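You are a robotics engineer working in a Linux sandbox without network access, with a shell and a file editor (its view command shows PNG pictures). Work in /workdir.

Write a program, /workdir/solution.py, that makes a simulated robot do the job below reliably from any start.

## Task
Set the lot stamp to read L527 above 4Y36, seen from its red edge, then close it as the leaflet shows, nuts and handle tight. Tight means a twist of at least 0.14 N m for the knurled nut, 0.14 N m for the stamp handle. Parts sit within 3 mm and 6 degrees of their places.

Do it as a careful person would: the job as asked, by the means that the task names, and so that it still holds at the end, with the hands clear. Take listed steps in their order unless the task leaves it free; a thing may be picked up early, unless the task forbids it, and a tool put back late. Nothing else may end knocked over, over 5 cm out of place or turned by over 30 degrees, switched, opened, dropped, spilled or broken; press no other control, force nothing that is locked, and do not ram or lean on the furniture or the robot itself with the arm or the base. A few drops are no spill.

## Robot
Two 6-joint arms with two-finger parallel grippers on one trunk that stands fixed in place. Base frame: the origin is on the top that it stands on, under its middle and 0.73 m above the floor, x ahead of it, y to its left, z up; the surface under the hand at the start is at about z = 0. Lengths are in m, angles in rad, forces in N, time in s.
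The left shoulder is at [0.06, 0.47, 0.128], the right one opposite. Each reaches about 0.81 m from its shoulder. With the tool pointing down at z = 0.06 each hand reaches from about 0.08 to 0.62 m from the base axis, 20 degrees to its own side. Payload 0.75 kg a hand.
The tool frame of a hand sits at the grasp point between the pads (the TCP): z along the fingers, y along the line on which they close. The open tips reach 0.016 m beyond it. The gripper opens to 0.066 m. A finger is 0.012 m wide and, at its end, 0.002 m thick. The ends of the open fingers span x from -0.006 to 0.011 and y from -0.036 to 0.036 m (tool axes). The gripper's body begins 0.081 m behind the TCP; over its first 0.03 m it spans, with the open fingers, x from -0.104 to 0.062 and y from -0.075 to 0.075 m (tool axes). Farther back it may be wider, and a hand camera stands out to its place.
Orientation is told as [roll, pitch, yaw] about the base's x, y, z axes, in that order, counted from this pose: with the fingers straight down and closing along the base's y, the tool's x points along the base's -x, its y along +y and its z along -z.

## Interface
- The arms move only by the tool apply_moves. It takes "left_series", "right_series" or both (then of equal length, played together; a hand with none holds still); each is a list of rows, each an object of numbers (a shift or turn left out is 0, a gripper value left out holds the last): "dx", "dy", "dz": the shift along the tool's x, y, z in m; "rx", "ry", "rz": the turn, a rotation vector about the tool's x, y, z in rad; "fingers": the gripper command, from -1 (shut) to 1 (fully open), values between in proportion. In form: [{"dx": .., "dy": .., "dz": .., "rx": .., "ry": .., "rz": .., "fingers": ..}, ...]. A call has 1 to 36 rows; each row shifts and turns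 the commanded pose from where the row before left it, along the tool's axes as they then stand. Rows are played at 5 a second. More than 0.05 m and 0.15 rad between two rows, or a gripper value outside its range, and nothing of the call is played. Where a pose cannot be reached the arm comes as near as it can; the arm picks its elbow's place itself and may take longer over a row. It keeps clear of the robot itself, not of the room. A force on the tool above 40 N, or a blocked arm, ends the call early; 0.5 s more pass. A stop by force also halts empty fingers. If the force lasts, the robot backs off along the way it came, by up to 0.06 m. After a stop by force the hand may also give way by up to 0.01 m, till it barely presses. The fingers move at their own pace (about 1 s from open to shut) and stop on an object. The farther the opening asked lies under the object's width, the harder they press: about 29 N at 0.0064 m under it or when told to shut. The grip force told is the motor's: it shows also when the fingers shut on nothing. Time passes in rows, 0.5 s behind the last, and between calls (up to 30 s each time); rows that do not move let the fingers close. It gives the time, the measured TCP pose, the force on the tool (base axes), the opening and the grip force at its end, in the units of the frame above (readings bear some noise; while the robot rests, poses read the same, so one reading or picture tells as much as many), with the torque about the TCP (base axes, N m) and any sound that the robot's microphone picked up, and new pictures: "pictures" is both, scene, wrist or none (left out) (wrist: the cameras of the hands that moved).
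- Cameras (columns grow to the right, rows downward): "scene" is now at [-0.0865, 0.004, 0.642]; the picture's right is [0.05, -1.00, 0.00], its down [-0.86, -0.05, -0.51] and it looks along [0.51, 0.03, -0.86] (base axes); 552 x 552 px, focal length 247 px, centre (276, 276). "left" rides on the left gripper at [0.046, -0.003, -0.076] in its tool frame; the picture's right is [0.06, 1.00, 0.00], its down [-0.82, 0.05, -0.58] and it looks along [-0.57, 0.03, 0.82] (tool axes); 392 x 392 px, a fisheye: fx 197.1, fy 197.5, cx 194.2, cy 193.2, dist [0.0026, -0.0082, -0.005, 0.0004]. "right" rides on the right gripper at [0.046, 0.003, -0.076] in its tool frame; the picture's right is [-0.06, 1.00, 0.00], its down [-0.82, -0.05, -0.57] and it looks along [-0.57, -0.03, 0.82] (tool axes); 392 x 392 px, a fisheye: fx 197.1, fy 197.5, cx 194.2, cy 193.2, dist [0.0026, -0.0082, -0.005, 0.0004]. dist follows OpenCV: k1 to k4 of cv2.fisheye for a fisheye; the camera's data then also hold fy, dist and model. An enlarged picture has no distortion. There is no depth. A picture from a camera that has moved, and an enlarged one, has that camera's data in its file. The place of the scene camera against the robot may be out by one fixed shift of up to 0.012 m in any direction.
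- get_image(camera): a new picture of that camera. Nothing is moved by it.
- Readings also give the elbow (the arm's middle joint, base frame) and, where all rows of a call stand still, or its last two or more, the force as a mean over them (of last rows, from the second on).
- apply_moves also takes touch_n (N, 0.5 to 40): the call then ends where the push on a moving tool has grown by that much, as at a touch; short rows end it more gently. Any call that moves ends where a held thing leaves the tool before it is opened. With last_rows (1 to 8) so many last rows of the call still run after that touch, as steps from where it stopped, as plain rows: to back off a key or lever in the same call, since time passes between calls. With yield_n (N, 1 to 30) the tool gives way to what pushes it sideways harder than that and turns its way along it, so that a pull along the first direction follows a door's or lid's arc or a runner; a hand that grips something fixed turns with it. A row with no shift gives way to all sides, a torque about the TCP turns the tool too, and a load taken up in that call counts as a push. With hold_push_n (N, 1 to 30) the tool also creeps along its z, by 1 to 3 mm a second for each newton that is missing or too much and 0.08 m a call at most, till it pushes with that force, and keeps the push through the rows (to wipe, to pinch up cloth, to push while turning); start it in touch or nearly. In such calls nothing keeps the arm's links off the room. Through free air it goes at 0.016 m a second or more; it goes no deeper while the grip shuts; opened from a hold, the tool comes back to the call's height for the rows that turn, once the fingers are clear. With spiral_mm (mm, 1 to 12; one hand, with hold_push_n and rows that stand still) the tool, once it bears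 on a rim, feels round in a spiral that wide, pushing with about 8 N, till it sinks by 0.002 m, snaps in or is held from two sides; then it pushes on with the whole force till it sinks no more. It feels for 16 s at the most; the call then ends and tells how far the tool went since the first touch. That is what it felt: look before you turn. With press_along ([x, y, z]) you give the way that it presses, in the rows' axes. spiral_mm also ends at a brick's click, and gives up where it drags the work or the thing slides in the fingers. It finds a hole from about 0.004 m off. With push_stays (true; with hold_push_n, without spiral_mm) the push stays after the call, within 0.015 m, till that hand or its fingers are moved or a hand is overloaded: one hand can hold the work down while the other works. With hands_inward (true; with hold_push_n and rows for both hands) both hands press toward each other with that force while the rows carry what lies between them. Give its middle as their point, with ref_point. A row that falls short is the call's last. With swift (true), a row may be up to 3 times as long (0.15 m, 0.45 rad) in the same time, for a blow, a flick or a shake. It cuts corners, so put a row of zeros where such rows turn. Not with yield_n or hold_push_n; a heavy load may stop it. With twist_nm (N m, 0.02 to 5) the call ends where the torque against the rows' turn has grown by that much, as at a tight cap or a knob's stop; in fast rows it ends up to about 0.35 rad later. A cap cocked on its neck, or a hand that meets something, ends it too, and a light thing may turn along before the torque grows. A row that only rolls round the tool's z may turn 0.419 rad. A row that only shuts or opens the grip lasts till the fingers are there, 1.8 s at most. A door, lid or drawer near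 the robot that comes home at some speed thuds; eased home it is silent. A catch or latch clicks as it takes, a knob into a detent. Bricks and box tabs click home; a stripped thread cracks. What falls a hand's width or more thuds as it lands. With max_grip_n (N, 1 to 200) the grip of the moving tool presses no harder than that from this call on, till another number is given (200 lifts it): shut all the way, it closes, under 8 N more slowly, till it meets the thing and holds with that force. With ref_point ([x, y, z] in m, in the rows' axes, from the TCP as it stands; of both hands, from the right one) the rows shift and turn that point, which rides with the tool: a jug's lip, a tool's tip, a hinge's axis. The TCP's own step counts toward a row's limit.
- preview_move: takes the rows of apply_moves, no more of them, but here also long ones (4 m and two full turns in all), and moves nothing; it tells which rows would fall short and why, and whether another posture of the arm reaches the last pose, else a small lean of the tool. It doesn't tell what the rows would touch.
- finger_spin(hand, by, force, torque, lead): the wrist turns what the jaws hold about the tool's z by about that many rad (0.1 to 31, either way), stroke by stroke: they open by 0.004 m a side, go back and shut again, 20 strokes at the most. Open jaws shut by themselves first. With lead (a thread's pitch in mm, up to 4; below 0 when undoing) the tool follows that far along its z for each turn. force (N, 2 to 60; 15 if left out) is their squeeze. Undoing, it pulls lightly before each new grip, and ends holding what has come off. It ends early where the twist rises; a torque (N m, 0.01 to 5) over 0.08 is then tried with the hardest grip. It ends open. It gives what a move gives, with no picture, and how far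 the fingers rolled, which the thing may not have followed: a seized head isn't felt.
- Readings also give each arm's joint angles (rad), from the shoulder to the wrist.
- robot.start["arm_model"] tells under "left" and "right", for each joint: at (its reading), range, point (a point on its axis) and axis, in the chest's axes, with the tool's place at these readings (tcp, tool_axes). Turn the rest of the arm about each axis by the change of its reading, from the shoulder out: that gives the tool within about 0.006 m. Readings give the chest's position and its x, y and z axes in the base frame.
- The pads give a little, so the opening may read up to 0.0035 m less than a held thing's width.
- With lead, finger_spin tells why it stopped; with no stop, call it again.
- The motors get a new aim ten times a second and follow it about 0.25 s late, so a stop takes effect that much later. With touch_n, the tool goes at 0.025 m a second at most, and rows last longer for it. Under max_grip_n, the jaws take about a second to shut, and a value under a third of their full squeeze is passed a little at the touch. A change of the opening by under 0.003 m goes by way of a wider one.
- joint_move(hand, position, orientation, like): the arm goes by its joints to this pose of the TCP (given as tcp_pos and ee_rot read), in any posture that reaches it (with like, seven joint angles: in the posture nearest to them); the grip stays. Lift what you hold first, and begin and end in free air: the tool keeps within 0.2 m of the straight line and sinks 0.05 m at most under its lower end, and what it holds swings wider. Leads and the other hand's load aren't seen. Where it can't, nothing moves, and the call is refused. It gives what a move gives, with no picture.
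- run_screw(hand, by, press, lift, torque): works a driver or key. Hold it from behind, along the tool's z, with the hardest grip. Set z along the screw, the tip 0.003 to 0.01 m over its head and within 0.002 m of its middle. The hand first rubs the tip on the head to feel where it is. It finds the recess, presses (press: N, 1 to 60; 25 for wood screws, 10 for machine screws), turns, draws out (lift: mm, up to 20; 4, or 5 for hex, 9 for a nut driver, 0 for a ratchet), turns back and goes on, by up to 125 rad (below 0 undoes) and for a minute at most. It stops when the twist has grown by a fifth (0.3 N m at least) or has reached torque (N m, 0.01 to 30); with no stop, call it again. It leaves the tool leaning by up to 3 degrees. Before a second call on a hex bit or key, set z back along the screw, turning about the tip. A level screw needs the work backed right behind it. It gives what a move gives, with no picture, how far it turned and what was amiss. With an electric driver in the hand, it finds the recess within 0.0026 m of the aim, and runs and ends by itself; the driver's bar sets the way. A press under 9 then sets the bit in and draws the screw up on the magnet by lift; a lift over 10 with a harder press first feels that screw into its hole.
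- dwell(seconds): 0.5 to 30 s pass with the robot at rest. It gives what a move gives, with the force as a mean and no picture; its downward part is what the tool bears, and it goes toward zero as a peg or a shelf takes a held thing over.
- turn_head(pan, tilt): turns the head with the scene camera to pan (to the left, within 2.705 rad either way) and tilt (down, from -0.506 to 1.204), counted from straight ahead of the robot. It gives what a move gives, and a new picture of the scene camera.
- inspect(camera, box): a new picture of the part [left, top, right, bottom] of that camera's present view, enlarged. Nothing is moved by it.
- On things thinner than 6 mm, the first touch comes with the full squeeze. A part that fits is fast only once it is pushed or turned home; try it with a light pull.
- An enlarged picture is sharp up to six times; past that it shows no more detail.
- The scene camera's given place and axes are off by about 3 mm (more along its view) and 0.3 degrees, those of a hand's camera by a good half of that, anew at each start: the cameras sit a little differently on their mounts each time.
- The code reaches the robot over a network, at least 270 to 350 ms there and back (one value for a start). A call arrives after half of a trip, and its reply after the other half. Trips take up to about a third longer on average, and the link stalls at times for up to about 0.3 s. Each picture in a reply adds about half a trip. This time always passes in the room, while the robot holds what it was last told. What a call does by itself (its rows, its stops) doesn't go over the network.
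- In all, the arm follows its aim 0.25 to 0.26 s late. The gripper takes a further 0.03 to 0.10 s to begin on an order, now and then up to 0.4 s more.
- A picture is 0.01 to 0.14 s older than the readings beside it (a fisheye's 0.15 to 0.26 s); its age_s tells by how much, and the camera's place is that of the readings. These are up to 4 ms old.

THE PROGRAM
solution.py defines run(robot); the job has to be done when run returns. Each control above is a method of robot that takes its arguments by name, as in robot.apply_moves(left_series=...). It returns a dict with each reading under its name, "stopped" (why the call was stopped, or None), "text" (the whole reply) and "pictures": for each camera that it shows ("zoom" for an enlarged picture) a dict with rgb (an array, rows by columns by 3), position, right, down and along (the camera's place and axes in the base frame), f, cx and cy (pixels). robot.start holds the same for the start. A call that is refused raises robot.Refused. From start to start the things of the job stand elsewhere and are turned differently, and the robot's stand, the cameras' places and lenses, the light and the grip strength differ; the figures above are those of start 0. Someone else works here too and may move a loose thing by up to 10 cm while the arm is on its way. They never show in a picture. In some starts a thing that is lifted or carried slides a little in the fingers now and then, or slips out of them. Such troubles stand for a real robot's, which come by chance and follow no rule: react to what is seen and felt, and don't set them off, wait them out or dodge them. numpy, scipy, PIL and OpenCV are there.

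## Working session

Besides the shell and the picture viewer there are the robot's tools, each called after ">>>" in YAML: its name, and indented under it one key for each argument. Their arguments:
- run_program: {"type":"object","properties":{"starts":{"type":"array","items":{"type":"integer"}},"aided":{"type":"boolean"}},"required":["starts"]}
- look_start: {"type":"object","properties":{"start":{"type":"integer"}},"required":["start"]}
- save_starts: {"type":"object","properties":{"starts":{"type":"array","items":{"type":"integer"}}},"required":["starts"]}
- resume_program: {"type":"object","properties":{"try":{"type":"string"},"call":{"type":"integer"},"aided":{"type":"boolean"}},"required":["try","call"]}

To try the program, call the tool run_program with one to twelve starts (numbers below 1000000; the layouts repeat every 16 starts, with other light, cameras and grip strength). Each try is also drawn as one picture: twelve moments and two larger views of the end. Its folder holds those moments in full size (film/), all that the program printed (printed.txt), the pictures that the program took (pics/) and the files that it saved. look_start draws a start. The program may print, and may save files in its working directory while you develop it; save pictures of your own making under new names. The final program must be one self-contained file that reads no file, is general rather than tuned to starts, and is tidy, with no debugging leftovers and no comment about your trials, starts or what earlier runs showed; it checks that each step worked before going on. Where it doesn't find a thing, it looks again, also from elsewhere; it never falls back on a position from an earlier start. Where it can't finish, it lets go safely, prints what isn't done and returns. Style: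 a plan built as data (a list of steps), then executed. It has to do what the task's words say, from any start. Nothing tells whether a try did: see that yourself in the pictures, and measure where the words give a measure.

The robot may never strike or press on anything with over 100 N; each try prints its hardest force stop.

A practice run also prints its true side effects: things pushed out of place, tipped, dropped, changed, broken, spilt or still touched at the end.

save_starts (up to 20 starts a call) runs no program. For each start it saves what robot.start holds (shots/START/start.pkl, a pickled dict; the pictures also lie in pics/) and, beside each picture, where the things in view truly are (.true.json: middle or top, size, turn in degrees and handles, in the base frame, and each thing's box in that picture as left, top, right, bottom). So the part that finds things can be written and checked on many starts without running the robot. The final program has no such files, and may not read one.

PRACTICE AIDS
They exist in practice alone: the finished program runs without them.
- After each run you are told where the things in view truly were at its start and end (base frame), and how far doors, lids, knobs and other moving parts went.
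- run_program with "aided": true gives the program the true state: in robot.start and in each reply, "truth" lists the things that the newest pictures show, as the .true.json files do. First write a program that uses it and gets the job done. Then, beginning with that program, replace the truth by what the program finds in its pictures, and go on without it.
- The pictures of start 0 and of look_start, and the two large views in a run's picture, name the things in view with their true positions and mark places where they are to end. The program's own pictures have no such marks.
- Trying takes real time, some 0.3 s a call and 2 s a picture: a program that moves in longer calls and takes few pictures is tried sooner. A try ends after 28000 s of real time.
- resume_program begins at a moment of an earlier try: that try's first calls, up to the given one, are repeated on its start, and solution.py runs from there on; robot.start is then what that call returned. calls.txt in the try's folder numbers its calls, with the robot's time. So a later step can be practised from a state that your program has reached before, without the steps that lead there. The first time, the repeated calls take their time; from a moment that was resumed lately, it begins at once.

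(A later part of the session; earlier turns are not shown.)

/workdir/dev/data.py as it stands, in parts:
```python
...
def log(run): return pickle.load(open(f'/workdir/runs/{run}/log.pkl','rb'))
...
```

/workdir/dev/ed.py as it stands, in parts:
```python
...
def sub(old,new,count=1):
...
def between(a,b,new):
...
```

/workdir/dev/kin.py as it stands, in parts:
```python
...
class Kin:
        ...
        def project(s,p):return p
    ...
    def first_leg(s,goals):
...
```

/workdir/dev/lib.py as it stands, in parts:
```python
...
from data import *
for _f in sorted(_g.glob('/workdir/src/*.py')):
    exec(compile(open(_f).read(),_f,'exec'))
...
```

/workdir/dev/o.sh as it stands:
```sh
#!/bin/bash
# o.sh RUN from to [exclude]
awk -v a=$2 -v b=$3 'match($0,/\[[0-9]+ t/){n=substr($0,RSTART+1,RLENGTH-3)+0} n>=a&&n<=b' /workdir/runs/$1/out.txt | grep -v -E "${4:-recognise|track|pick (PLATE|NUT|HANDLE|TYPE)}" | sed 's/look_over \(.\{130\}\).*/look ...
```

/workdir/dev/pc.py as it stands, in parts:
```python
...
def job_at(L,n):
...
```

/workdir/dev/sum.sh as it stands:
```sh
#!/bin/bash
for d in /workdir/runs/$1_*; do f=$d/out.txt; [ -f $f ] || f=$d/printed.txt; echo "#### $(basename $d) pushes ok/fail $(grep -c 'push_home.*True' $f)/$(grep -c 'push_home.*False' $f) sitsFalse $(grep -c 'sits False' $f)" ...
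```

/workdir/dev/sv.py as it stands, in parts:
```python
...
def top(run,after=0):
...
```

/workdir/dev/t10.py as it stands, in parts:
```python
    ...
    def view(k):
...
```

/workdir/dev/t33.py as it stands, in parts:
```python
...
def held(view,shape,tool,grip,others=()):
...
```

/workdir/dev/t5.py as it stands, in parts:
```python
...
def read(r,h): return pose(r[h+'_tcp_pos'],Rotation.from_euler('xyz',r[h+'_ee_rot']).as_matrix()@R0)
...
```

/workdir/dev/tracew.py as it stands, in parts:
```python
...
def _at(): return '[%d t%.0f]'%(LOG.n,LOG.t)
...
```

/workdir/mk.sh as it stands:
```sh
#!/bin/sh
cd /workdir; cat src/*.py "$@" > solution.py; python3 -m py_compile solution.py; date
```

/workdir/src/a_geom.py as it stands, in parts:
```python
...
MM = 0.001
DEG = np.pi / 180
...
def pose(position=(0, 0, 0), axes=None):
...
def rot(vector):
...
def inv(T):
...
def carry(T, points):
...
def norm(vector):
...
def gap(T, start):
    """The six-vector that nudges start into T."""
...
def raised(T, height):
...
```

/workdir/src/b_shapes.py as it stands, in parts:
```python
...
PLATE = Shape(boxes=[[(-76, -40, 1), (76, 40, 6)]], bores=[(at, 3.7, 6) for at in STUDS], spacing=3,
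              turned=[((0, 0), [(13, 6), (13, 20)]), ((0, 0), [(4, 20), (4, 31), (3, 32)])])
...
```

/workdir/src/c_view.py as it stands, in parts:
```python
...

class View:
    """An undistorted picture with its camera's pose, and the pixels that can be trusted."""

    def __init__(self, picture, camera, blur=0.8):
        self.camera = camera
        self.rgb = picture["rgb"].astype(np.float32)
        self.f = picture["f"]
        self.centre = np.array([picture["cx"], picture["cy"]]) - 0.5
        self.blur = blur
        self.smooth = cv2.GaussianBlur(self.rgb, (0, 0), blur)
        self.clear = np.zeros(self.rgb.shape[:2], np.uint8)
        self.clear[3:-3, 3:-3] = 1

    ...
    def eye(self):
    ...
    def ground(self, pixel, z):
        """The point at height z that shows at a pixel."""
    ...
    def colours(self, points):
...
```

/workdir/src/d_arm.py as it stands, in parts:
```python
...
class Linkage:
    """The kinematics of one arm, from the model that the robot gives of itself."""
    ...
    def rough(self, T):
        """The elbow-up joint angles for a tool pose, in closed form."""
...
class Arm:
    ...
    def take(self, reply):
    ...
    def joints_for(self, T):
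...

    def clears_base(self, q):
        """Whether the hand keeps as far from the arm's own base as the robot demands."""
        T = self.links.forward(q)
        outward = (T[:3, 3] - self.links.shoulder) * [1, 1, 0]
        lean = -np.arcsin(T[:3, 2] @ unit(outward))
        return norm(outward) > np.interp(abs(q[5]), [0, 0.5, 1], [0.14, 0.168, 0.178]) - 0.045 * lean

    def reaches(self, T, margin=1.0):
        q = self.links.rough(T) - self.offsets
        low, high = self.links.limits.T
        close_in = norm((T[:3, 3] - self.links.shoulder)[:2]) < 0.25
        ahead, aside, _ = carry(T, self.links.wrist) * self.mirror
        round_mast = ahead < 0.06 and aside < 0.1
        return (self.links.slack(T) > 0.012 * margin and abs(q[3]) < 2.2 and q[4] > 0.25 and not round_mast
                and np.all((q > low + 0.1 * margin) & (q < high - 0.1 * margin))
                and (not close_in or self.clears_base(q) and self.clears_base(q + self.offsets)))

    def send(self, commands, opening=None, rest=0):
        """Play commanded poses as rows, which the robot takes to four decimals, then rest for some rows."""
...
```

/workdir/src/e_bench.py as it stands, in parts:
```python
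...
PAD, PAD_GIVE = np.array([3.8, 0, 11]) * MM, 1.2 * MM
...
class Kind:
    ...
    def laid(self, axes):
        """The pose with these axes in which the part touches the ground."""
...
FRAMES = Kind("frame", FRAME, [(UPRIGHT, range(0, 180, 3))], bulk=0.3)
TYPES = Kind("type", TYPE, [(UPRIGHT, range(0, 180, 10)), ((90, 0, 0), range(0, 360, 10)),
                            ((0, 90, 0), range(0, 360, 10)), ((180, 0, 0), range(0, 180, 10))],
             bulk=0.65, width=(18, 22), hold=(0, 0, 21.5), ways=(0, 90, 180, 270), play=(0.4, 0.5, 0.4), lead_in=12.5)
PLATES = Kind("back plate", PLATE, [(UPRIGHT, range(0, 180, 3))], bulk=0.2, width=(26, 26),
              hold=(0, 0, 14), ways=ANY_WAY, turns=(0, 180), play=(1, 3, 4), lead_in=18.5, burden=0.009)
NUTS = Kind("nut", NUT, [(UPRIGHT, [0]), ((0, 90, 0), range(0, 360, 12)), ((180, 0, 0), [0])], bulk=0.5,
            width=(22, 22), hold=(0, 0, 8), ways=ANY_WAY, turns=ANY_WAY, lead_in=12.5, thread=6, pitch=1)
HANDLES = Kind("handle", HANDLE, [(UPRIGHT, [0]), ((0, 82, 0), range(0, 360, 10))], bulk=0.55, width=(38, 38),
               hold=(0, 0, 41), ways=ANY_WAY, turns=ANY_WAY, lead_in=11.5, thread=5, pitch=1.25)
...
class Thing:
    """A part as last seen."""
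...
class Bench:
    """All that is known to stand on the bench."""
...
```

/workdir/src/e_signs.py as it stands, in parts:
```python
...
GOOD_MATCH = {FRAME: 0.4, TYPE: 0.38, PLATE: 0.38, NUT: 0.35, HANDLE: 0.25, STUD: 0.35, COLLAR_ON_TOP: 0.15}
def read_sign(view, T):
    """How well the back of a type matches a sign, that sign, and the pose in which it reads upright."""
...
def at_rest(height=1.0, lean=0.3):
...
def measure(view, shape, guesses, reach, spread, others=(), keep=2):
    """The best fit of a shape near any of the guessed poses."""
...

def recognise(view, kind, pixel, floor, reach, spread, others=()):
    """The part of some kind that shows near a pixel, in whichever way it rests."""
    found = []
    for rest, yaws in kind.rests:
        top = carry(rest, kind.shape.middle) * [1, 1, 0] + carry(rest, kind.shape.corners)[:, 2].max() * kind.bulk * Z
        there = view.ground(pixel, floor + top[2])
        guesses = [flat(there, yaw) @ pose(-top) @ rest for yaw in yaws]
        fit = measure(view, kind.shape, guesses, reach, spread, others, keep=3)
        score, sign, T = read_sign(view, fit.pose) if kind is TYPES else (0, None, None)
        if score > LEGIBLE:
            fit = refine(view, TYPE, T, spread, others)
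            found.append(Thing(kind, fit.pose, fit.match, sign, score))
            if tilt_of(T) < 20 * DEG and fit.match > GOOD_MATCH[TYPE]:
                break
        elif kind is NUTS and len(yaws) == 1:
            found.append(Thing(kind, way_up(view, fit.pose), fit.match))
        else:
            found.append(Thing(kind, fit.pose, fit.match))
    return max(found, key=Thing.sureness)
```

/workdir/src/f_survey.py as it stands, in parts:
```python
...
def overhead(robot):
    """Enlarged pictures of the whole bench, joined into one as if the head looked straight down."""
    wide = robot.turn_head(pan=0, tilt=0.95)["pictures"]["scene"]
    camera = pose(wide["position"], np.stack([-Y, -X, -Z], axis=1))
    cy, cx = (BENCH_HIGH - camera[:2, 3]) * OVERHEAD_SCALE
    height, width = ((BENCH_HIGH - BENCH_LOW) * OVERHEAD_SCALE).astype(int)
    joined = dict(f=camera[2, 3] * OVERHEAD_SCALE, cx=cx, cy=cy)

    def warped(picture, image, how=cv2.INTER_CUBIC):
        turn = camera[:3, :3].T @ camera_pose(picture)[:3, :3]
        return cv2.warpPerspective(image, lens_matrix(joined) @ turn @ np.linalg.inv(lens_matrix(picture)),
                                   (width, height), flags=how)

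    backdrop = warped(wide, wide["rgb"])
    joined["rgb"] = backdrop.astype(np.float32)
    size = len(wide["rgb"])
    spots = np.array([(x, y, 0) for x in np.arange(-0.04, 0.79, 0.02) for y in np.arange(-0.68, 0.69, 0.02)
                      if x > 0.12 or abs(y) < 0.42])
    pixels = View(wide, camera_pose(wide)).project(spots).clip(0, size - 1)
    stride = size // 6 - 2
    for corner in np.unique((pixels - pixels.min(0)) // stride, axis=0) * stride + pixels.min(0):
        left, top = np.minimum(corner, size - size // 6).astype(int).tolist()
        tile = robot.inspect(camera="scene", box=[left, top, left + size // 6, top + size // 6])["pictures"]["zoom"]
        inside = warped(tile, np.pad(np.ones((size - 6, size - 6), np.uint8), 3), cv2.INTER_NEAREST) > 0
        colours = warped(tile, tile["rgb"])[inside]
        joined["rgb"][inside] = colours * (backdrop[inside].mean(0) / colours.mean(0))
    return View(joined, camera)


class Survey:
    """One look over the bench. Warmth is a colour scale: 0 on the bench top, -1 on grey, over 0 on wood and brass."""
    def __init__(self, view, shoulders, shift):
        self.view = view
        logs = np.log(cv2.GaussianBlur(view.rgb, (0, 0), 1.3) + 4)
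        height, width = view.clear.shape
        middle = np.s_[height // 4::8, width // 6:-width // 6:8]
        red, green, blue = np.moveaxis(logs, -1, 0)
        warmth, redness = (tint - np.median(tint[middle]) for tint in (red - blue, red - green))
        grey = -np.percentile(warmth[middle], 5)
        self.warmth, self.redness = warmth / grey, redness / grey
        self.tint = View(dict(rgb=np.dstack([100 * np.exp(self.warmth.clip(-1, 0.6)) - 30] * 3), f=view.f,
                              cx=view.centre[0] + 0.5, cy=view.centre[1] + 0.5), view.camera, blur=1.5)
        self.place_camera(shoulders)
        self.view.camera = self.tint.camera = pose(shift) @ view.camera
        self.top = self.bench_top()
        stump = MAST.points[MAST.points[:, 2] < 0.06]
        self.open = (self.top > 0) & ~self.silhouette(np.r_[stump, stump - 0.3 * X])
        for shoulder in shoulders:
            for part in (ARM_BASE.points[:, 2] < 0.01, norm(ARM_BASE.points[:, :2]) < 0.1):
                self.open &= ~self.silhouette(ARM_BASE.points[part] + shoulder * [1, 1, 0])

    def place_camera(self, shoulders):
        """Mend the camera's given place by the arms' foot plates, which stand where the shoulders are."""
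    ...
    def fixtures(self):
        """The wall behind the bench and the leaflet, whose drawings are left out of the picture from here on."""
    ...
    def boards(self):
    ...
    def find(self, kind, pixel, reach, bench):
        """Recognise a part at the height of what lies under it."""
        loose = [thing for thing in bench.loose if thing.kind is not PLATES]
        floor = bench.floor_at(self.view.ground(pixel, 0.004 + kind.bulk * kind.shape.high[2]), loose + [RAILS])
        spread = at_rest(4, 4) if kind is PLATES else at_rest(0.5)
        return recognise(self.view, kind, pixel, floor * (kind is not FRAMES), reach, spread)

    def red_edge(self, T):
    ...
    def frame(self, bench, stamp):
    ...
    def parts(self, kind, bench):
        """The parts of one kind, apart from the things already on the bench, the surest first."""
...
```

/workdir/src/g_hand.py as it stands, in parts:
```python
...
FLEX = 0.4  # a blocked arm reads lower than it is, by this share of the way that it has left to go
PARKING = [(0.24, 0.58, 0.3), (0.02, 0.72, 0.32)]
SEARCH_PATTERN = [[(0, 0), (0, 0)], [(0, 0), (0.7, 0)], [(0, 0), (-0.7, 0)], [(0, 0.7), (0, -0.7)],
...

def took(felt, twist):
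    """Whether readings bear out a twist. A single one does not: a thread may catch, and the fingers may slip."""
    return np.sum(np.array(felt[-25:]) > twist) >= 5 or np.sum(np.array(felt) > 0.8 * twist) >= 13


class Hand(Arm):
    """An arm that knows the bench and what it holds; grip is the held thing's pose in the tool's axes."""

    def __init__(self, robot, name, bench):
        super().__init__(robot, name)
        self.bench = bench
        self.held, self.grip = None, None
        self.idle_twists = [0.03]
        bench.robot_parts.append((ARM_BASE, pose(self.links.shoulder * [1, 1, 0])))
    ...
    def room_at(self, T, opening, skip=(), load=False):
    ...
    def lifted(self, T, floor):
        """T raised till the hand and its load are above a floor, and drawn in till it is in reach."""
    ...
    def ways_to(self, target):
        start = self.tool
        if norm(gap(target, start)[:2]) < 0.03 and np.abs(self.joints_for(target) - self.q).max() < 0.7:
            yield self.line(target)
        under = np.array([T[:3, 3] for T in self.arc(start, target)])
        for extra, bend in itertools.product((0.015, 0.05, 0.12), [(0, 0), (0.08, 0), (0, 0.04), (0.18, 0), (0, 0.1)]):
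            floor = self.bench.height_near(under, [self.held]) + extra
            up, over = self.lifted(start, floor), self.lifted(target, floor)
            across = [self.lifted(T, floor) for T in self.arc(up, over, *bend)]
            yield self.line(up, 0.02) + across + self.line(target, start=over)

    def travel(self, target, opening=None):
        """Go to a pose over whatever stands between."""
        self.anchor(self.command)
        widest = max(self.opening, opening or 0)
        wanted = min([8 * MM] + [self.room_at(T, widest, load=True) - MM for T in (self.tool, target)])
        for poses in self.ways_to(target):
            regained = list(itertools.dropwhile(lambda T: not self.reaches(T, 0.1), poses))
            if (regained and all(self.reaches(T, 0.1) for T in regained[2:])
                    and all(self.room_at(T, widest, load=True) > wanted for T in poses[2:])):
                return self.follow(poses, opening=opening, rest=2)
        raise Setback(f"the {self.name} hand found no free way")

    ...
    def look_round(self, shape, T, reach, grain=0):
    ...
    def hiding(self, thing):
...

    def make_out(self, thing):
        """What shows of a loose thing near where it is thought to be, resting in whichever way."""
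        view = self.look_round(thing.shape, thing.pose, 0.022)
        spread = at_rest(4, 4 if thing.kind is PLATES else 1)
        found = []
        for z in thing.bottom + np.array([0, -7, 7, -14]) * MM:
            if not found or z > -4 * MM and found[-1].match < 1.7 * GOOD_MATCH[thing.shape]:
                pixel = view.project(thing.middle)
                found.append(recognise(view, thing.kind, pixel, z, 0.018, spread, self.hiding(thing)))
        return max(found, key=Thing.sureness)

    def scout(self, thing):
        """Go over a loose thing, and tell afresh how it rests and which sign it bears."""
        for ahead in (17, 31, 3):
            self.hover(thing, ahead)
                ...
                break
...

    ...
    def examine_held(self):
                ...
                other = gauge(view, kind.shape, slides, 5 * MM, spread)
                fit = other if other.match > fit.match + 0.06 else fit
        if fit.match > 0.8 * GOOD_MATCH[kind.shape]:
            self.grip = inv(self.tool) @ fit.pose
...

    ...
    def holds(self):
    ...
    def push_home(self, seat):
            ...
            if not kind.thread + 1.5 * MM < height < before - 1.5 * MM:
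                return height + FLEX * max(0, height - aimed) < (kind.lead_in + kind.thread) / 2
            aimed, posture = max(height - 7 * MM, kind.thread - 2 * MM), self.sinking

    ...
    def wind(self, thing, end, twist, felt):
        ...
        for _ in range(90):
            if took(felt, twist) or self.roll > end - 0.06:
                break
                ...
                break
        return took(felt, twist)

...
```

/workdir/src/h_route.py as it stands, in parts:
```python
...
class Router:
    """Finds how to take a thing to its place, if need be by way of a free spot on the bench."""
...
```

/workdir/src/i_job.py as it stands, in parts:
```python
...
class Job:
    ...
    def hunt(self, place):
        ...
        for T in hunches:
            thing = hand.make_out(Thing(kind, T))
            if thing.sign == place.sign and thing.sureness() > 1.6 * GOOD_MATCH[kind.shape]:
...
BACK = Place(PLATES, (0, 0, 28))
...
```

```bash
cd /workdir; cp -r src src_bak5; cd dev; cat ed.py; grep -n "\.rgb" ../src/*.py; python3 - <<'E'
from ed import *
sub('''        self.rgb = picture["rgb"].astype(np.float32)
''','''        self.rgb = picture["rgb"]
''')
sub('self.smooth = cv2.GaussianBlur(self.rgb, (0, 0), blur)','self.smooth = blurred(self.rgb, blur)')
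sub('''class View:
''','''def blurred(image, sigma):
    kernel = cv2.getGaussianKernel(round(8 * sigma + 1) | 1, sigma)
    return cv2.sepFilter2D(image, cv2.CV_32F, kernel, kernel)


class View:
''')
sub('joined["rgb"] = backdrop.astype(np.float32)','joined["rgb"] = backdrop.copy()')
sub('joined["rgb"][inside] = colours * (backdrop[inside].mean(0) / colours.mean(0))','joined["rgb"][inside] = np.rint(colours * (backdrop[inside].mean(0) / colours.mean(0))).clip(0, 255)')
between('        logs = np.log(cv2.GaussianBlur','        self.place_camera(shoulders)','''        height, width = view.clear.shape
        middle = np.s_[height // 4::8, width // 6:-width // 6:8]
        self.warmth, self.redness = (np.log((blurred(view.rgb[..., 0], 1.3) + 4) / (blurred(view.rgb[..., i], 1.3) + 4))
                                     for i in (2, 1))
        grey = np.median(self.warmth[middle]) - np.percentile(self.warmth[middle], 5)
        for scale in (self.warmth, self.redness):
            scale -= np.median(scale[middle])
            scale /= grey
        tint = cv2.resize(np.uint8(100 * np.exp(self.warmth.clip(-1, 0.6)) - 30), None, fx=0.5, fy=0.5)
        cx, cy = (view.centre + 0.5) / 2
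        self.tint = View(dict(rgb=np.dstack([tint] * 3), f=view.f / 2, cx=cx, cy=cy), view.camera)
''')
E
sed -n '/^class Survey/,/def place_camera/p' ../src/f_survey.py; python3 t82.py 021_start113 0 | head -18
```

```text
import glob
def sub(old,new,count=1):
    hits=[f for f in sorted(glob.glob('/workdir/src/*.py')) if old in open(f).read()]
    assert len(hits)>=1,('NOT FOUND',old[:80])
    n=sum(open(f).read().count(old) for f in hits)
    assert count==0 or n==count,('COUNT',n,old[:80])
    for f in hits:
        s=open(f).read();open(f,'w').write(s.replace(old,new))
def between(a,b,new):
    hits=[f for f in sorted(glob.glob('/workdir/src/*.py')) if a in open(f).read()]
    assert len(hits)==1,(hits,a)
    s=open(hits[0]).read();assert s.count(a)==1,a
    i=s.index(a);j=s.index(b,i+len(a)) if b else len(s)
    open(hits[0],'w').write(s[:i]+new+s[j:])
../src/c_view.py:26:        self.rgb = picture["rgb"].astype(np.float32)
../src/c_view.py:30:        self.smooth = cv2.GaussianBlur(self.rgb, (0, 0), blur)
../src/c_view.py:31:        self.clear = np.zeros(self.rgb.shape[:2], np.uint8)
../src/f_survey.py:47:        logs = np.log(cv2.GaussianBlur(view.rgb, (0, 0), 1.3) + 4)
class Survey:
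    """One look over the bench. Warmth is a colour scale: 0 on the bench top, -1 on grey, over 0 on wood and brass."""

    def __init__(self, view, shoulders, shift):
        self.view = view
        height, width = view.clear.shape
        middle = np.s_[height // 4::8, width // 6:-width // 6:8]
        self.warmth, self.redness = (np.log((blurred(view.rgb[..., 0], 1.3) + 4) / (blurred(view.rgb[..., i], 1.3) + 4))
                                     for i in (2, 1))
        grey = np.median(self.warmth[middle]) - np.percentile(self.warmth[middle], 5)
        for scale in (self.warmth, self.redness):
            scale -= np.median(scale[middle])
            scale /= grey
        tint = cv2.resize(np.uint8(100 * np.exp(self.warmth.clip(-1, 0.6)) - 30), None, fx=0.5, fy=0.5)
        cx, cy = (view.centre + 0.5) / 2
        self.tint = View(dict(rgb=np.dstack([tint] * 3), f=view.f / 2, cx=cx, cy=cy), view.camera)
        self.place_camera(shoulders)
        self.view.camera = self.tint.camera = pose(shift) @ view.camera
        self.top = self.bench_top()
        stump = MAST.points[MAST.points[:, 2] < 0.06]
        self.open = (self.top > 0) & ~self.silhouette(np.r_[stump, stump - 0.3 * X])
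        for shoulder in shoulders:
            for part in (ARM_BASE.points[:, 2] < 0.01, norm(ARM_BASE.points[:, :2]) < 0.1):
                self.open &= ~self.silhouette(ARM_BASE.points[part] + shoulder * [1, 1, 0])

    def place_camera(self, shoulders):
import peak 100 MB now 100 MB cpu 0.7
overhead peak 205 MB now 193 MB cpu 3.3
survey peak 281 MB now 281 MB cpu 3.9
fixtures peak 289 MB now 290 MB cpu 4.2
boards peak 289 MB now 290 MB cpu 4.5
frame peak 289 MB now 290 MB cpu 7.7
back plate peak 289 MB now 290 MB cpu 8.1
handle peak 289 MB now 290 MB cpu 8.4
nut peak 289 MB now 290 MB cpu 9.3
type peak 291 MB now 291 MB cpu 11.1
[741.4 -10.    0. ] 0.0
[537.2   8.7   0. ] 0.029834134187695073
[383.  323.5  -0. ] -0.036026670569029744
[ 379.9 -303.7    0. ] 0.19966517284014748
[383.  323.5  -0. ] -0.036026670569029744
frame [175.2 -48.9  24.3] 52 0 m0.00
back plate [ 221.1 -313.2   14.8] 147 5 m0.68
handle [ 133.9 -184.    29. ] -1 0 m0.64
```

```bash
cd /workdir/dev; sed -i "s#_g.glob('/workdir/src/\*.py')#_g.glob('/workdir/%s/*.py'%os.environ.get('SRC','src'))#" lib.py; cat > t83.py <<'E'
import sys
from sv import *
def things_of(r):
    tr=r.get('truth') or [];tr=tr['things'] if isinstance(tr,dict) else tr
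    return [t for t in tr if 'centre' in t]
E=[]
for d in sorted(glob.glob('../runs/%s_*'%sys.argv[1])):
    run=os.path.basename(d);L=log(run)
    if len(L)<20: continue
    T=[t for nm,k,r in L[:40] for t in things_of(r)]
    st=L[0][2];sh=[Linkage(st['arm_model'][n],np.array(st['chest position'])).shoulder for n in('left','right')]
    S=Survey(top(run),sh,np.zeros(3));b=Bench();b.fixtures=S.fixtures();b.boards=S.boards();b.things=S.frame(b,[])[:1]
    for kind in (PLATES,HANDLES,NUTS,TYPES): b.things+=S.parts(kind,b)
    e=np.array([min([t.middle-u['centre'] for u in T if t.kind.name in u['name']]+[np.ones(3)],key=norm) for t in b.things])/MM
    ok=norm(e)<15;E.append(np.sqrt(np.mean(norm(e[ok,:2])**2)))
    print(run[4:],len(b.fixtures),len(b.boards),ok.sum(),(~ok).sum(),'%.1f'%E[-1],end=' | ',flush=True)
print('mean',np.mean(E),'max',np.max(E))
E
(SRC=src_bak5 python3 t83.py '02[01]' > /tmp/o1.txt &  python3 t83.py '019' > /dev/null; wait); python3 t83.py '02[01]' > /tmp/o2.txt; cat /tmp/o1.txt /tmp/o2.txt
```

```text
start100 2 3 16 0 2.6 | start102 2 3 16 0 1.0 | start103 2 3 16 0 4.0 | start104 2 3 16 0 2.0 | start105 2 3 16 0 4.2 | start106 2 3 16 0 0.9 | start108 2 3 16 0 3.6 | start109 2 3 16 0 1.4 | start110 2 3 16 0 2.7 | start111 2 3 16 0 1.5 | start96 2 3 16 0 2.0 | start113 2 3 16 0 3.9 | start114 2 3 16 0 3.0 | start115 2 3 16 0 1.0 | start117 2 3 16 0 2.8 | start118 2 3 16 0 4.6 | start121 2 3 16 0 2.7 | start125 2 3 16 0 2.1 | start126 2 3 16 0 1.9 | start127 2 3 16 0 3.3 | mean 2.5599774399886432 max 4.613842243682579
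start100 2 3 16 0 2.2 | start102 2 3 16 0 1.6 | start103 2 3 16 0 2.4 | start104 2 3 16 0 2.0 | start105 2 3 16 0 2.1 | start106 2 3 16 0 0.7 | start108 2 3 16 0 1.9 | start109 2 3 16 0 1.4 | start110 2 3 16 0 1.2 | start111 2 3 16 0 2.2 | start96 2 3 16 0 0.5 | start113 2 3 16 0 2.9 | start114 2 3 16 0 2.9 | start115 2 3 16 0 1.1 | start117 2 3 16 0 1.3 | start118 2 3 16 0 3.8 | start121 2 3 16 0 2.3 | start125 2 3 16 0 2.0 | start126 2 3 16 0 1.7 | start127 2 3 16 0 2.7 | mean 1.9438333907439962 max 3.7803914609564
```

```bash
cd /workdir/dev; python3 - <<'E'
from ed import *
between('def recognise(view','        score, sign, T = read_sign(view, fit.pose) if kind is TYPES','''def recognise(view, kind, pixel, floor, reach, spread, others=(), leans=(np.eye(3),)):
    """The part of some kind that shows near a pixel, in whichever way it rests."""
    def guess(axes):
        rest = kind.laid(axes)
        top = carry(rest, kind.shape.middle) * [1, 1, 0] + carry(rest, kind.shape.corners)[:, 2].max() * kind.bulk * Z
        return pose(view.ground(pixel, floor + top[2]) - top) @ rest

    found = []
    for rest, yaws in kind.rests:
        guesses = [guess(rot(yaw * Z) @ lean @ rest[:3, :3]) for lean in leans for yaw in yaws]
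        fit = measure(view, kind.shape, guesses, reach, spread, others, keep=3 + len(leans) // 2)
''')
s=open('../src/e_signs.py').read()
s+='''

def recognise_propped(view, kind, pixel, floors, reach, others=()):
    """The same for a part that has fallen and leans on something."""
    leans = [rot(tilt * DEG * rot(way * DEG * Z) @ X) for tilt in (16, 32) for way in range(0, 360, 45)]
    return max((recognise(view, kind, pixel, floor, reach, at_rest(8, 8), others, leans) for floor in floors),
               key=Thing.sureness)
'''
open('../src/e_signs.py','w').write(s)
sub('''        return recognise(self.view, kind, pixel, floor * (kind is not FRAMES), reach, spread)
''','''        thing = recognise(self.view, kind, pixel, floor * (kind is not FRAMES), reach, spread)
        if kind is PLATES and thing.match < 1.5 * GOOD_MATCH[PLATE]:
            return max(thing, recognise_propped(self.view, kind, pixel, (0.004, 0.024), reach), key=Thing.sureness)
        return thing
''')
E
for k in 2 3 5; do python3 t82.py 021_start117 $k | grep -E "^back|^frame"; done;  python3 t82.py 021_start117 0 | grep -E "^back|^frame"
```

```text
frame peak 290 MB now 290 MB cpu 7.9
back plate peak 293 MB now 293 MB cpu 15.2
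frame [160.2 -67.7  27.9] -28 1 m0.00
back plate [ 239.8 -168.4   42.7] 113 18 m0.67
frame peak 289 MB now 279 MB cpu 6.7
back plate peak 293 MB now 258 MB cpu 13.1
frame [160.1 -67.6  27.7] -29 0 m0.00
back plate [ 239.7 -168.4   42.4] 113 18 m0.67
frame peak 290 MB now 290 MB cpu 7.5
back plate peak 293 MB now 294 MB cpu 15.0
frame [160.2 -67.8  27.8] -28 1 m0.00
back plate [ 239.8 -168.4   42.5] 113 18 m0.67
frame peak 291 MB now 291 MB cpu 7.5
back plate peak 291 MB now 291 MB cpu 7.9
frame [159.8 -66.4  25.1] -29 0 m0.00
back plate [ 227.4 -271.5   23.2] 86 0 m0.70
```

```bash
cd /workdir/dev; python3 - <<'E'
from ed import *
between('    def make_out(self','    def scout(self','''    def make_out(self, thing, thorough=True):
        """What shows of a loose thing near where it is thought to be, resting in whichever way."""
        view = self.look_round(thing.shape, thing.pose, 0.022)
        pixel, others, good = view.project(thing.middle), self.hiding(thing), GOOD_MATCH[thing.shape]
        spread = at_rest(4, 4 if thing.kind is PLATES else 1)
        found = []
        for z in thing.bottom + np.array([0, -7, 7, -14]) * MM:
            if not found or z > -4 * MM and found[-1].match < 1.7 * good:
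                found.append(recognise(view, thing.kind, pixel, z, 0.018, spread, others))
        best = max(found, key=Thing.sureness)
        if thorough and best.match < 1.5 * good:
            other = recognise_propped(view, thing.kind, pixel, {thing.bottom, max(0, thing.bottom - 0.01)}, 0.018, others)
            best = other if other.match > best.match + 0.15 else best
        return best

''')
sub('thing = hand.make_out(Thing(kind, T))','thing = hand.make_out(Thing(kind, T), thorough=False)')
sub('''return height + FLEX * max(0, height - aimed) < (kind.lead_in + kind.thread) / 2''','''return height + FLEX * max(0, height - aimed) < max(kind.thread + 5.5 * MM, 0.7 * kind.lead_in)''')
E
./o.sh 021_start127 470 545 | cut -c1-170; ./o.sh 021_start118 470 490
```

```text
[470] sight FRAME m0.56 n136 [-0.38 -0.15 -0.05 | -0.05 0.05 0.06]
[474] aim [-0.26 -0.11 0.01 | -0.23 0.24 -0.07] z4.3
[477] push_home type True [-0.06 -0.03 1.06 | -0.97 0.27 0.08] o21.0 F[-1.5 -6.1 10.3] M0.01
[481] examine_stamp FRAME m0.70 n290 [-0.55 -0.05 -3.61 | -0.09 0.29 0.24]
[482] sits TYPE m0.93 n66 [0.99 -0.03 -0.32 | 0.30 -0.65 0.12]
[482] sits True type 6 true six type [132. -95.  15.] y-173 t0
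== [482] proofread the types cpu 65
[485] examine_stamp FRAME m0.74 n342 [0.20 -0.20 -3.23 | 0.06 0.18 -0.13]
[486] sits TYPE m0.94 n74 [0.29 -0.25 -0.95 | 0.07 0.10 0.55]
[486] sits True type L true letter l  [ 205. -131.   15.] y-173 t0
[487] sits TYPE m0.87 n74 [-0.28 -0.62 -1.05 | 0.42 0.02 0.28]
[487] sits True type 5 true five type [ 182. -134.   15.] y-173 t0
[488] sits TYPE m0.97 n67 [-0.01 0.18 -1.49 | 1.05 -0.03 0.16]
[488] sits True type 2 true two type [ 159. -137.   15.] y-173 t0
[489] sits TYPE m0.84 n73 [-0.66 -0.15 -1.87 | 0.84 0.97 0.16]
[489] sits True type 7 true seven typ [ 136. -139.   15.] y-174 t0
[490] sits TYPE m0.88 n71 [0.16 0.04 -3.21 | 0.16 -0.00 -0.13]
[490] sits True type 4 true four type [200. -88.  15.] y-174 t0
[491] sits TYPE m0.83 n71 [-0.34 -0.23 -3.33 | 0.02 0.10 -0.07]
[491] sits True type Y true letter y  [177. -90.  15.] y-174 t0
[492] sits TYPE m0.94 n65 [-0.25 -0.35 -3.28 | -0.04 0.13 -0.01]
[492] sits True type 3 true three typ [155. -93.  15.] y-174 t0
[493] sits TYPE m0.86 n71 [-0.44 -0.85 -2.64 | -0.40 0.17 0.76]
[493] sits True type 6 true six type [132. -95.  15.] y-173 t0
== [493] put on the back plate cpu 69
[496] scout right back plate [ 201. -471.   20.] y84 t3 true stamp bac [ 201. -473.   24.] y84 t0
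[496] first_leg back plate [ 201. -471.   20.] y84 t3 right c4.3 side 8 lean 18,15 [0.16 0.03]
[506] pick o25.2 F[ 0.3  0.4 -9.3] M-0.01[-0.06 0.02 0.45 | -0.07 0.16 -0.01]
Could not put on the back plate: the right hand found no free way.
Could not put on the back plate: the right hand found no free way.
[519] set_down done
[543] look_over frame [ 165. -110.   26.] y-174 t0; back plate [224.  46.   7.] y27 t0; handle [ 186. -258.   37.] y-6 t0; nut [317.  -5.   7.] y0
[481] pick o20.8 F[-0.1  0.1 -5.7] M0.05[0.32 -0.00 1.43 | 0.00 0.15 0.00]
[484] examine_stamp FRAME m0.73 n307 [-0.27 0.21 -2.72 | -0.16 0.09 0.26]
[485] examine_held TYPE m0.53 n70 [0.50 0.27 0.49 | 0.24 -0.14 0.36]
[485] examine_held TYPE m0.37 n72 [0.45 0.75 -3.29 | 0.12 0.01 0.09]
[485] examine_held TYPE m0.54 n55 [1.05 4.24 4.27 | 0.09 -0.07 0.16]
[485] examine_held TYPE m0.30 n71 [1.50 -0.82 3.67 | 0.08 -0.09 0.09]
[485] examine_held TYPE m0.69 n56 [3.26 8.12 -10.97 | 0.24 0.03 0.02]
Could not set the 3: the type 3 sits badly in the fingers.
```

```bash
cd /workdir/dev; cat fits.py; cat > t84.py <<'E'
from pc import *
L=log('021_start127');J=job_at(L,494);h=J.hands[1]
r=[r for nm,k,r in L if r.get('n')==506][0];h.take(r)
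pl=[t for t in J.bench.things if t.kind is PLATES][0]
pl.pose=[k['pose'] for nm,k,r in L if nm=='note' and k.get('tag')=='PLATE' and k['n']<506][-1]
g=Router(J.hands,pl).first_leg(BACK.poses(J.bench.frame));print(g.hand.name,g.target[:3,3])
h.held=pl;h.grip=g.grip
target=h.lifted(raised(g.target,0.025)@inv(h.grip),0)
wanted = min([8 * MM] + [h.room_at(T, h.opening, load=True) - MM for T in (h.tool, target)]);print(wanted,h.q,h.joints_for(target))
for poses in h.ways_to(target):
    print(''.join('.' if h.reaches(T,0.1) else 'b' if not (h.clears_base(h.links.rough(T)) and h.clears_base(h.links.rough(T)-h.offsets)) else 'r' for T in poses),''.join('.' if h.room_at(T,h.opening,load=True)>wanted else 'x' for T in poses))
E
python3 t84.py
```

```text
from lib import *
import sys
def view_of(k):
    v=View(pic(k['file']),k['cam'],k['blur']);v.clear=np.unpackbits(np.frombuffer(__import__('zlib').decompress(k['clear']),np.uint8) if isinstance(k['clear'],bytes) else k['clear'])[:v.clear.size].reshape(v.clear.shape);return v
def others_of(k): return [(globals()[n],T) for n,T in k['others']]
def show(k,size=300):
    v=view_of(k);im=draw(v,[(globals()[k['tag']],k['pose'],others_of(k))],size/len(v.rgb))
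    m=cv2.resize(v.clear,im.shape[:2]);im[cv2.morphologyEx(m,cv2.MORPH_GRADIENT,np.ones((2,2)))>0]=(255,0,0)
    return label(im,'%d %s %.2f'%(k['n'],k['by'],k['match']))
if __name__=='__main__':
    ims=[]
    for a in sys.argv[1:]:
        if 'start' in a:L,N=notes(a)
        else: ims+=[k for k in N if k['n']==int(a) and 'cam' in k][-1:]
    s=380 if len(ims)<=8 else 300
    grid([show(k,s) for k in ims],min(len(ims),4 if s==380 else 5))
right [0.16 0.03 0.  ]
0.008 [ 0.1  -0.32  2.56 -0.1   1.16 -0.33] [ 1.45  0.81  0.91 -0.18  1.63 -0.7 ]
..bb........................... ...............................
..bb.............................. ..................................
..bb.............................. ..................................
..bb.................................. ......................................
..bb................................... ...................xxxxx...............
..bbbb.............................. ....................................
..bbbb................................. .......................................
..bbbb................................. .......................................
..bbbb..................................... ...........................................
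..bbbb...................................... ......................xx....................
..bbbbbbbb................................. ...........................................
..bbbbbbbbb................................... ..............................................
..bbbbbbbb.................................... ..............................................
..bbbbbbbbb....................................... ..................................................
..bbbbbbbb......................................... ...................................................
```

```bash
cd /workdir/dev; python3 - <<'E'
from ed import *
sub('''    def clears_base(self, q):
        """Whether the hand keeps as far from the arm's own base as the robot demands."""''','''    def base_room(self, q):
        """How much farther the hand keeps from the arm's own base than the robot demands."""''')
sub('return norm(outward) > np.interp(abs(q[5]), [0, 0.5, 1], [0.14, 0.168, 0.178]) - 0.045 * lean','return norm(outward) - np.interp(abs(q[5]), [0, 0.5, 1], [0.14, 0.168, 0.178]) + 0.045 * lean')
sub('''and (not close_in or self.clears_base(q) and self.clears_base(q + self.offsets)))''','''and (not close_in or min(map(self.base_room, (q, q + self.offsets))) > 0.012 * (margin - 0.2)))''')
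E
sed -i 's/not (h.clears_base(h.links.rough(T)) and h.clears_base(h.links.rough(T)-h.offsets))/h.base_room(h.links.rough(T))<0/' t84.py; python3 t84.py | head -8; python3 fits.py 021_start118 485
```

```text
right [0.16 0.03 0.  ]
0.008 [ 0.1  -0.32  2.56 -0.1   1.16 -0.33] [ 1.45  0.81  0.91 -0.18  1.63 -0.7 ]
...r........................... ...............................
...r.............................. ..................................
...r.............................. ..................................
...r.................................. ......................................
...r................................... ..................xxxxx................
...rrb.............................. ....................................
```

View /tmp/a.png

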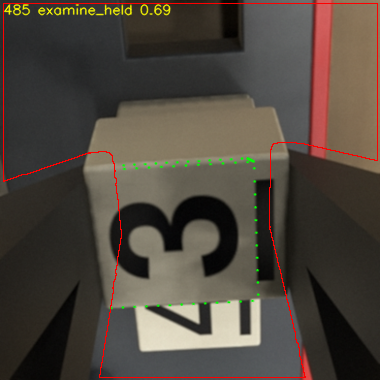

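```bash
cd /workdir/dev; python3 - <<'E'
from ed import *
sub('''        for extra, bend in itertools.product((0.015, 0.05, 0.12), [(0, 0), (0.08, 0), (0, 0.04), (0.18, 0), (0, 0.1)]):
''','''        for extra, bend in itertools.product((0.015, 0.05, 0.12), DETOURS):
''')
sub('''PARKING = [''','''DETOURS = [(0, 0), (0.08, 0), (0, 0.04), (-0.05, 0), (0.18, 0), (0, 0.1)]  # toward the shoulder, and ahead
PARKING = [''')
sub('''                fit = other if other.match > fit.match + 0.06 else fit
''','''                between = abs(carry(inv(self.tool) @ other.pose, kind.hold)[1]) < 3 * MM
                fit = other if between and other.match > fit.match + 0.06 else fit
''')
E
python3 t84.py | head -8; cat > t85.py <<'E'
from pc import *
import collections
S=collections.defaultdict(list)
for d in sorted(glob.glob('../runs/02[01]_*')):
    run=os.path.basename(d);L=log(run)
    if len(L)<100: continue
    J=job_at(L,200);h=None
    for nm,k,r in L:
        if nm=='apply_moves': h=J.hands['right_series' in k];last=r
        if nm=='note' and k.get('by')=='examine_held':
            h.take(last);kind={'TYPE':TYPES,'PLATE':PLATES,'NUT':NUTS,'HANDLE':HANDLES}[k['tag']]
            S[k['tag']].append((*((carry(inv(h.tool)@k['pose'],kind.hold)-PAD)/MM),k['match']))
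for k,v in S.items(): print(k,len(v));print(np.percentile(v,[0,1,5,50,95,99,100],axis=0).T)
E
python3 t85.py
```

```text
right [0.16 0.03 0.  ]
0.008 [ 0.1  -0.32  2.56 -0.1   1.16 -0.33] [ 1.45  0.81  0.91 -0.18  1.63 -0.7 ]
...r........................... ...............................
...r.............................. ..................................
...r.............................. ..................................
...r......................... .............................
...r.................................. ......................................
...r................................... ..................xxxxx................
TYPE 225
[[-8.37 -1.97 -1.06 -0.04  0.99  1.63  2.27]
 [-3.16 -0.86 -0.45 -0.07  0.22  0.73  0.82]
 [-3.89 -3.38 -2.76 -0.32  2.52  4.88 12.4 ]
 [ 0.3   0.53  0.62  0.76  0.86  0.89  0.95]]
PLATE 41
[[-7.19 -7.15 -6.93  0.1   1.02  1.88  2.44]
 [-0.55 -0.54 -0.44 -0.04  6.33  6.64  6.76]
 [-1.36 -1.35 -1.05 -0.01  9.92 10.34 10.49]
 [ 0.34  0.35  0.37  0.68  0.74  0.79  0.81]]
NUT 49
[[-2.33 -2.11 -1.54 -0.13  0.88  4.95  7.79]
 [-0.64 -0.63 -0.37 -0.12  0.07  0.08  0.08]
 [-3.41 -3.25 -1.93 -0.25  2.96  7.45 10.24]
 [ 0.59  0.71  0.85  0.9   0.94  0.95  0.96]]
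HANDLE 31
[[-1.14 -1.11 -0.93 -0.14  1.11  1.86  2.15]
 [-0.66 -0.61 -0.49 -0.18  0.07  0.08  0.09]
 [-2.5  -2.39 -2.05 -0.96  3.79  5.52  6.25]
 [ 0.48  0.5   0.54  0.6   0.68  0.68  0.68]]
```

```bash
cd /workdir/dev; python3 - <<'E'
from ed import *
sub("kind.hold)[1]) < 3 * MM","kind.hold)[1]) < 1.8 * MM")
between('''        for poses in self.ways_to(target):''','''                    and all(self.room_at(T, widest, load=True) > wanted''','''        start = self.tool

        def out_of_reach(T):
            return not self.reaches(T, 0.1 if norm(gap(T, start)[:2]) > 0.01 else -0.2)

        for poses in self.ways_to(target):
            regained = list(itertools.dropwhile(out_of_reach, poses))
            if (regained and not any(map(out_of_reach, regained[2:]))
''')
E
sed -n '/def travel/,/def park/p' ../src/g_hand.py
```

```text
    def travel(self, target, opening=None):
        """Go to a pose over whatever stands between."""
        self.anchor(self.command)
        widest = max(self.opening, opening or 0)
        wanted = min([8 * MM] + [self.room_at(T, widest, load=True) - MM for T in (self.tool, target)])
        start = self.tool

        def out_of_reach(T):
            return not self.reaches(T, 0.1 if norm(gap(T, start)[:2]) > 0.01 else -0.2)

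        for poses in self.ways_to(target):
            regained = list(itertools.dropwhile(out_of_reach, poses))
            if (regained and not any(map(out_of_reach, regained[2:]))
                    and all(self.room_at(T, widest, load=True) > wanted for T in poses[2:])):
                return self.follow(poses, opening=opening, rest=2)
        raise Setback(f"the {self.name} hand found no free way")

    def park(self, place=PARKING[0]):
```

```bash
cd /workdir/runs; cat 01[6-9]_*/out.txt 02*/out.txt | grep -E "\] take " | sed 's/.*\] take //; s/[0-9.]\+/N/g' | cut -c1-110 | sort | uniq -c | sort -rn | head -20; cd ../dev; N=12 python3 tw.py 021 "screw the handle"
```

```text
     97 stops so far: N, the hardest at N N
     28 left hand out of reach, approached as far as the arm can: row N (row N: the arm would meet the robot's body; s
     11 stopped in row N (right hand): the held thing left the tool; the commanded pose is now the measured one
     10 stopped in row N (left hand): the held thing left the tool; the commanded pose is now the measured one
      9 stopped in row N (right hand): the torque grew by the amount asked; the commanded pose is now the measured one
      5 stopped in row N (left hand): the torque grew by the amount asked; the commanded pose is now the measured one
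      2 stopped (right hand): the held thing left the tool; the commanded pose is now the measured one
      2 right hand out of reach, approached as far as the arm can: row N (row N: the arm can't take that pose from thi
      1 stops so far: N, the hardest at N N stopped in row N (right hand): the force on the tool passed its limit at N
      1 stops so far: N, the hardest at N N stopped in row N (left hand): the force on the tool passed its limit at N 
113 screw the handle t 9/9:8(-1.6 x-1) 9/9:8(-1.6 x-1) 10/10:6(-1.6 x-1) 9/9:12(-1.6 x-1) 8/8:17(-1.6 x-1) 6/6:27(-1.6 x-1) 2/2:30(-1.6 x-1) 2/2:28(-1.6 x-0) 2/1:28(-1.6 x-0) 2/2:31(-1.6 x-0) 1/1:42(-1.6 x-0) |
114 screw the handle t 9/10:7(-1.8 x-0) 10/9:9(-1.8 x-0) 9/9:9(-1.8 x0) 9/10:14(-1.8 x0) 8/8:18(-1.8 x0) 6/4:26(-1.8 x0) 3/3:27(-1.8 x0) 2/2:29(-1.8 x0) 2/1:32(-1.8 x0) 2/2:29(-1.8 x0) 1/2:41(-1.8 x0) |
115 screw the handle t 10/10:6(-1.7 x-0) 10/9:10(-1.7 x0) 9/9:25(-1.7 x-0) 3/2:26(-1.7 x-0) 2/2:31(-1.7 x-0) 2/2:22(-1.7 x-0) 4/4:27(-1.7 x-0) 2/0:41(-1.7 x-0) 1/0:44(-1.7 x-0) 1/0:45(-1.7 x-0) 1/0:42(-1.7 x-0) |
118 screw the handle t 10/9:4(-1.8 x0) 10/10:8(-1.8 x0) 9/9:17(-1.8 x1) 5/5:26(-1.8 x1) 2/2:24(-1.8 x1) 3/3:30(-1.8 x1) 2/1:31(-1.8 x1) 2/2:31(-1.8 x1) 2/2:25(-1.8 x1) 3/2:36(-1.8 x1) 1/0:55(-1.8 x1) |
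121 screw the handle t 9/9:5(-1.9 x-3) 9/10:1(-1.9 x-2) 9/9:10(-1.9 x-2) 9/9:10(-1.9 x-2) 9/9:17(-1.9 x-2) 6/6:27(-1.9 x-2) 2/2:37(-1.9 x-2) 1/2:34(-1.9 x-2) 1/1:33(-1.9 x-2) 1/1:31(-1.9 x-2) 1/1:33(-1.9 x-2) |
125 screw the handle t 10/9:2(-1.8 x1) 10/9:6(-1.8 x1) 10/9:10(-1.8 x1) 9/9:16(-1.8 x1) 7/6:24(-1.8 x1) 4/3:30(-1.8 x1) 2/1:31(-1.8 x1) 2/2:31(-1.8 x1) 2/2:29(-1.8 x1) 1/0:56(-1.8 x1) 1/0:46(-1.8 x1) |
126 screw the handle t 9/10:4(-1.7 x2) 10/9:3(-1.7 x2) 10/10:4(-1.7 x2) 9/9:6(-1.7 x2) 9/9:18(-1.7 x2) 5/5:25(-1.7 x2) 3/3:30(-1.7 x1) 2/1:29(-1.7 x1) 2/2:29(-1.7 x1) 2/2:32(-1.7 x1) 1/1:33(-1.7 x1) |
127 screw the handle t 9/9:9(-1.9 x0) 9/10:9(-1.9 x0) 9/9:10(-1.9 x0) 9/9:21(-1.9 x0) 4/4:32(-1.9 x0) 2/2:29(-1.9 x0) 2/2:27(-1.9 x0) 2/2:24(-1.9 x0) 3/1:46(-1.9 x0) 1/0:47(-1.9 x0) 1/0:50(-1.9 x0) |
```

```bash
cd /workdir/dev; python3 - <<'E'
from ed import *
between('def took(felt, twist):','class Hand(Arm)','''def took(kind, felt, twist):
    """Whether readings bear out a twist. A single one does not: a nut may catch, and the fingers may slip."""
    felt, enough = np.array(felt), 9 if kind is NUTS else 5
    return np.sum(felt[-28:] > twist) >= enough or np.sum(felt > 0.8 * twist) >= 2.6 * enough


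''')
sub('if took(felt, twist) or','if took(thing.kind, felt, twist) or')
sub('return took(felt, twist)','return took(thing.kind, felt, twist)')
E
cat > drop.py <<'E'


_rng=np.random.default_rng(None)
_travel=Hand.travel
_drops=collections.Counter()
def _dropping(h,target,opening=None):
    if h.held and h.holds() and _drops[h.held.kind.name]<(2 if h.held.kind is TYPES else 1) and _rng.random()<(0.2 if h.held.kind is TYPES else 0.4 if h.held.kind is NUTS else 0.8):
        _drops[h.held.kind.name]+=1
        follow=h.follow
        def partial(poses,**k):
            del h.follow
            i=max(2,int(len(poses)*_rng.uniform(0.55,1)));h.follow(poses[:i])
            print('   ',_at(),'DROP',h.held);h.send([],opening=0.05,rest=2);h.send([],opening=0,rest=2)
            h.follow(poses[i-1:],**k)
        h.follow=partial
    try:_travel(h,target,opening)
    finally:h.__dict__.pop('follow',None)
Hand.travel=_dropping
E
sed -i 's#/Could not|#/DROP|Could not|#' sum.sh; timeout 560 python3 kin.py 6 11 15 2>&1 | tail -8; cd ..; ./mk.sh dev/logw.py dev/tracew.py dev/drop.py
```

```text
6 views [8, 8] t1897 calls 779 pics 182 cpu 35 L:L>(0.25 0.00) | L:R | 5:L>(0.25 0.00) | 5:R | 2:L>(0.25 0.00)/15,15 | 2:R | 7:L>(0.25 0.00) | 7:R | 4:L>(0.25 0.00) | 4:R | Y:L>(0.25 0.00) | Y:R | 3:L>(0.25 0.00) | 3:R | 6:L>(0.25 0.00) | 6:R | bac:R | nut:R | r5.2 | nut:R | r5.2 | han:R | r5.2
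11 views [8, 7] t1816 calls 756 pics 176 cpu 32 L:L>(0.27 0.00)/15,15 | L:L | 5:L | 2:L | 7:L | 4:L | Y:L>(0.27 0.00)/45,45 | Y:L | typ:L>(0.27 0.00)/45,45 | 3:L | 6:L | bac:L | nut:R>(0.26 0.00) | nut:L | l5.2 | nut:R>(0.26 0.00) | nut:L | l5.2 | han:R>(0.27 0.00) | han:L | l5.2
15 views [6, 8] t1933 calls 811 pics 182 cpu 46 L:L>(0.25 0.00) | L:R | 5:R | 2:L>(0.25 0.00) | 2:R | 7:L>(0.25 0.00) | 7:R | 4:R | Y:L>(0.25 0.00) | Y:R | 3:L>(0.25 0.00) | 3:R | 6:R | bac:R>(0.16 0.03)/15,15 | bac:R | nut:R | r5.2 | nut:L>(0.26 0.00) | nut:R | r3.1 | han:R | r5.2
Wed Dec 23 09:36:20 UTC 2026
```

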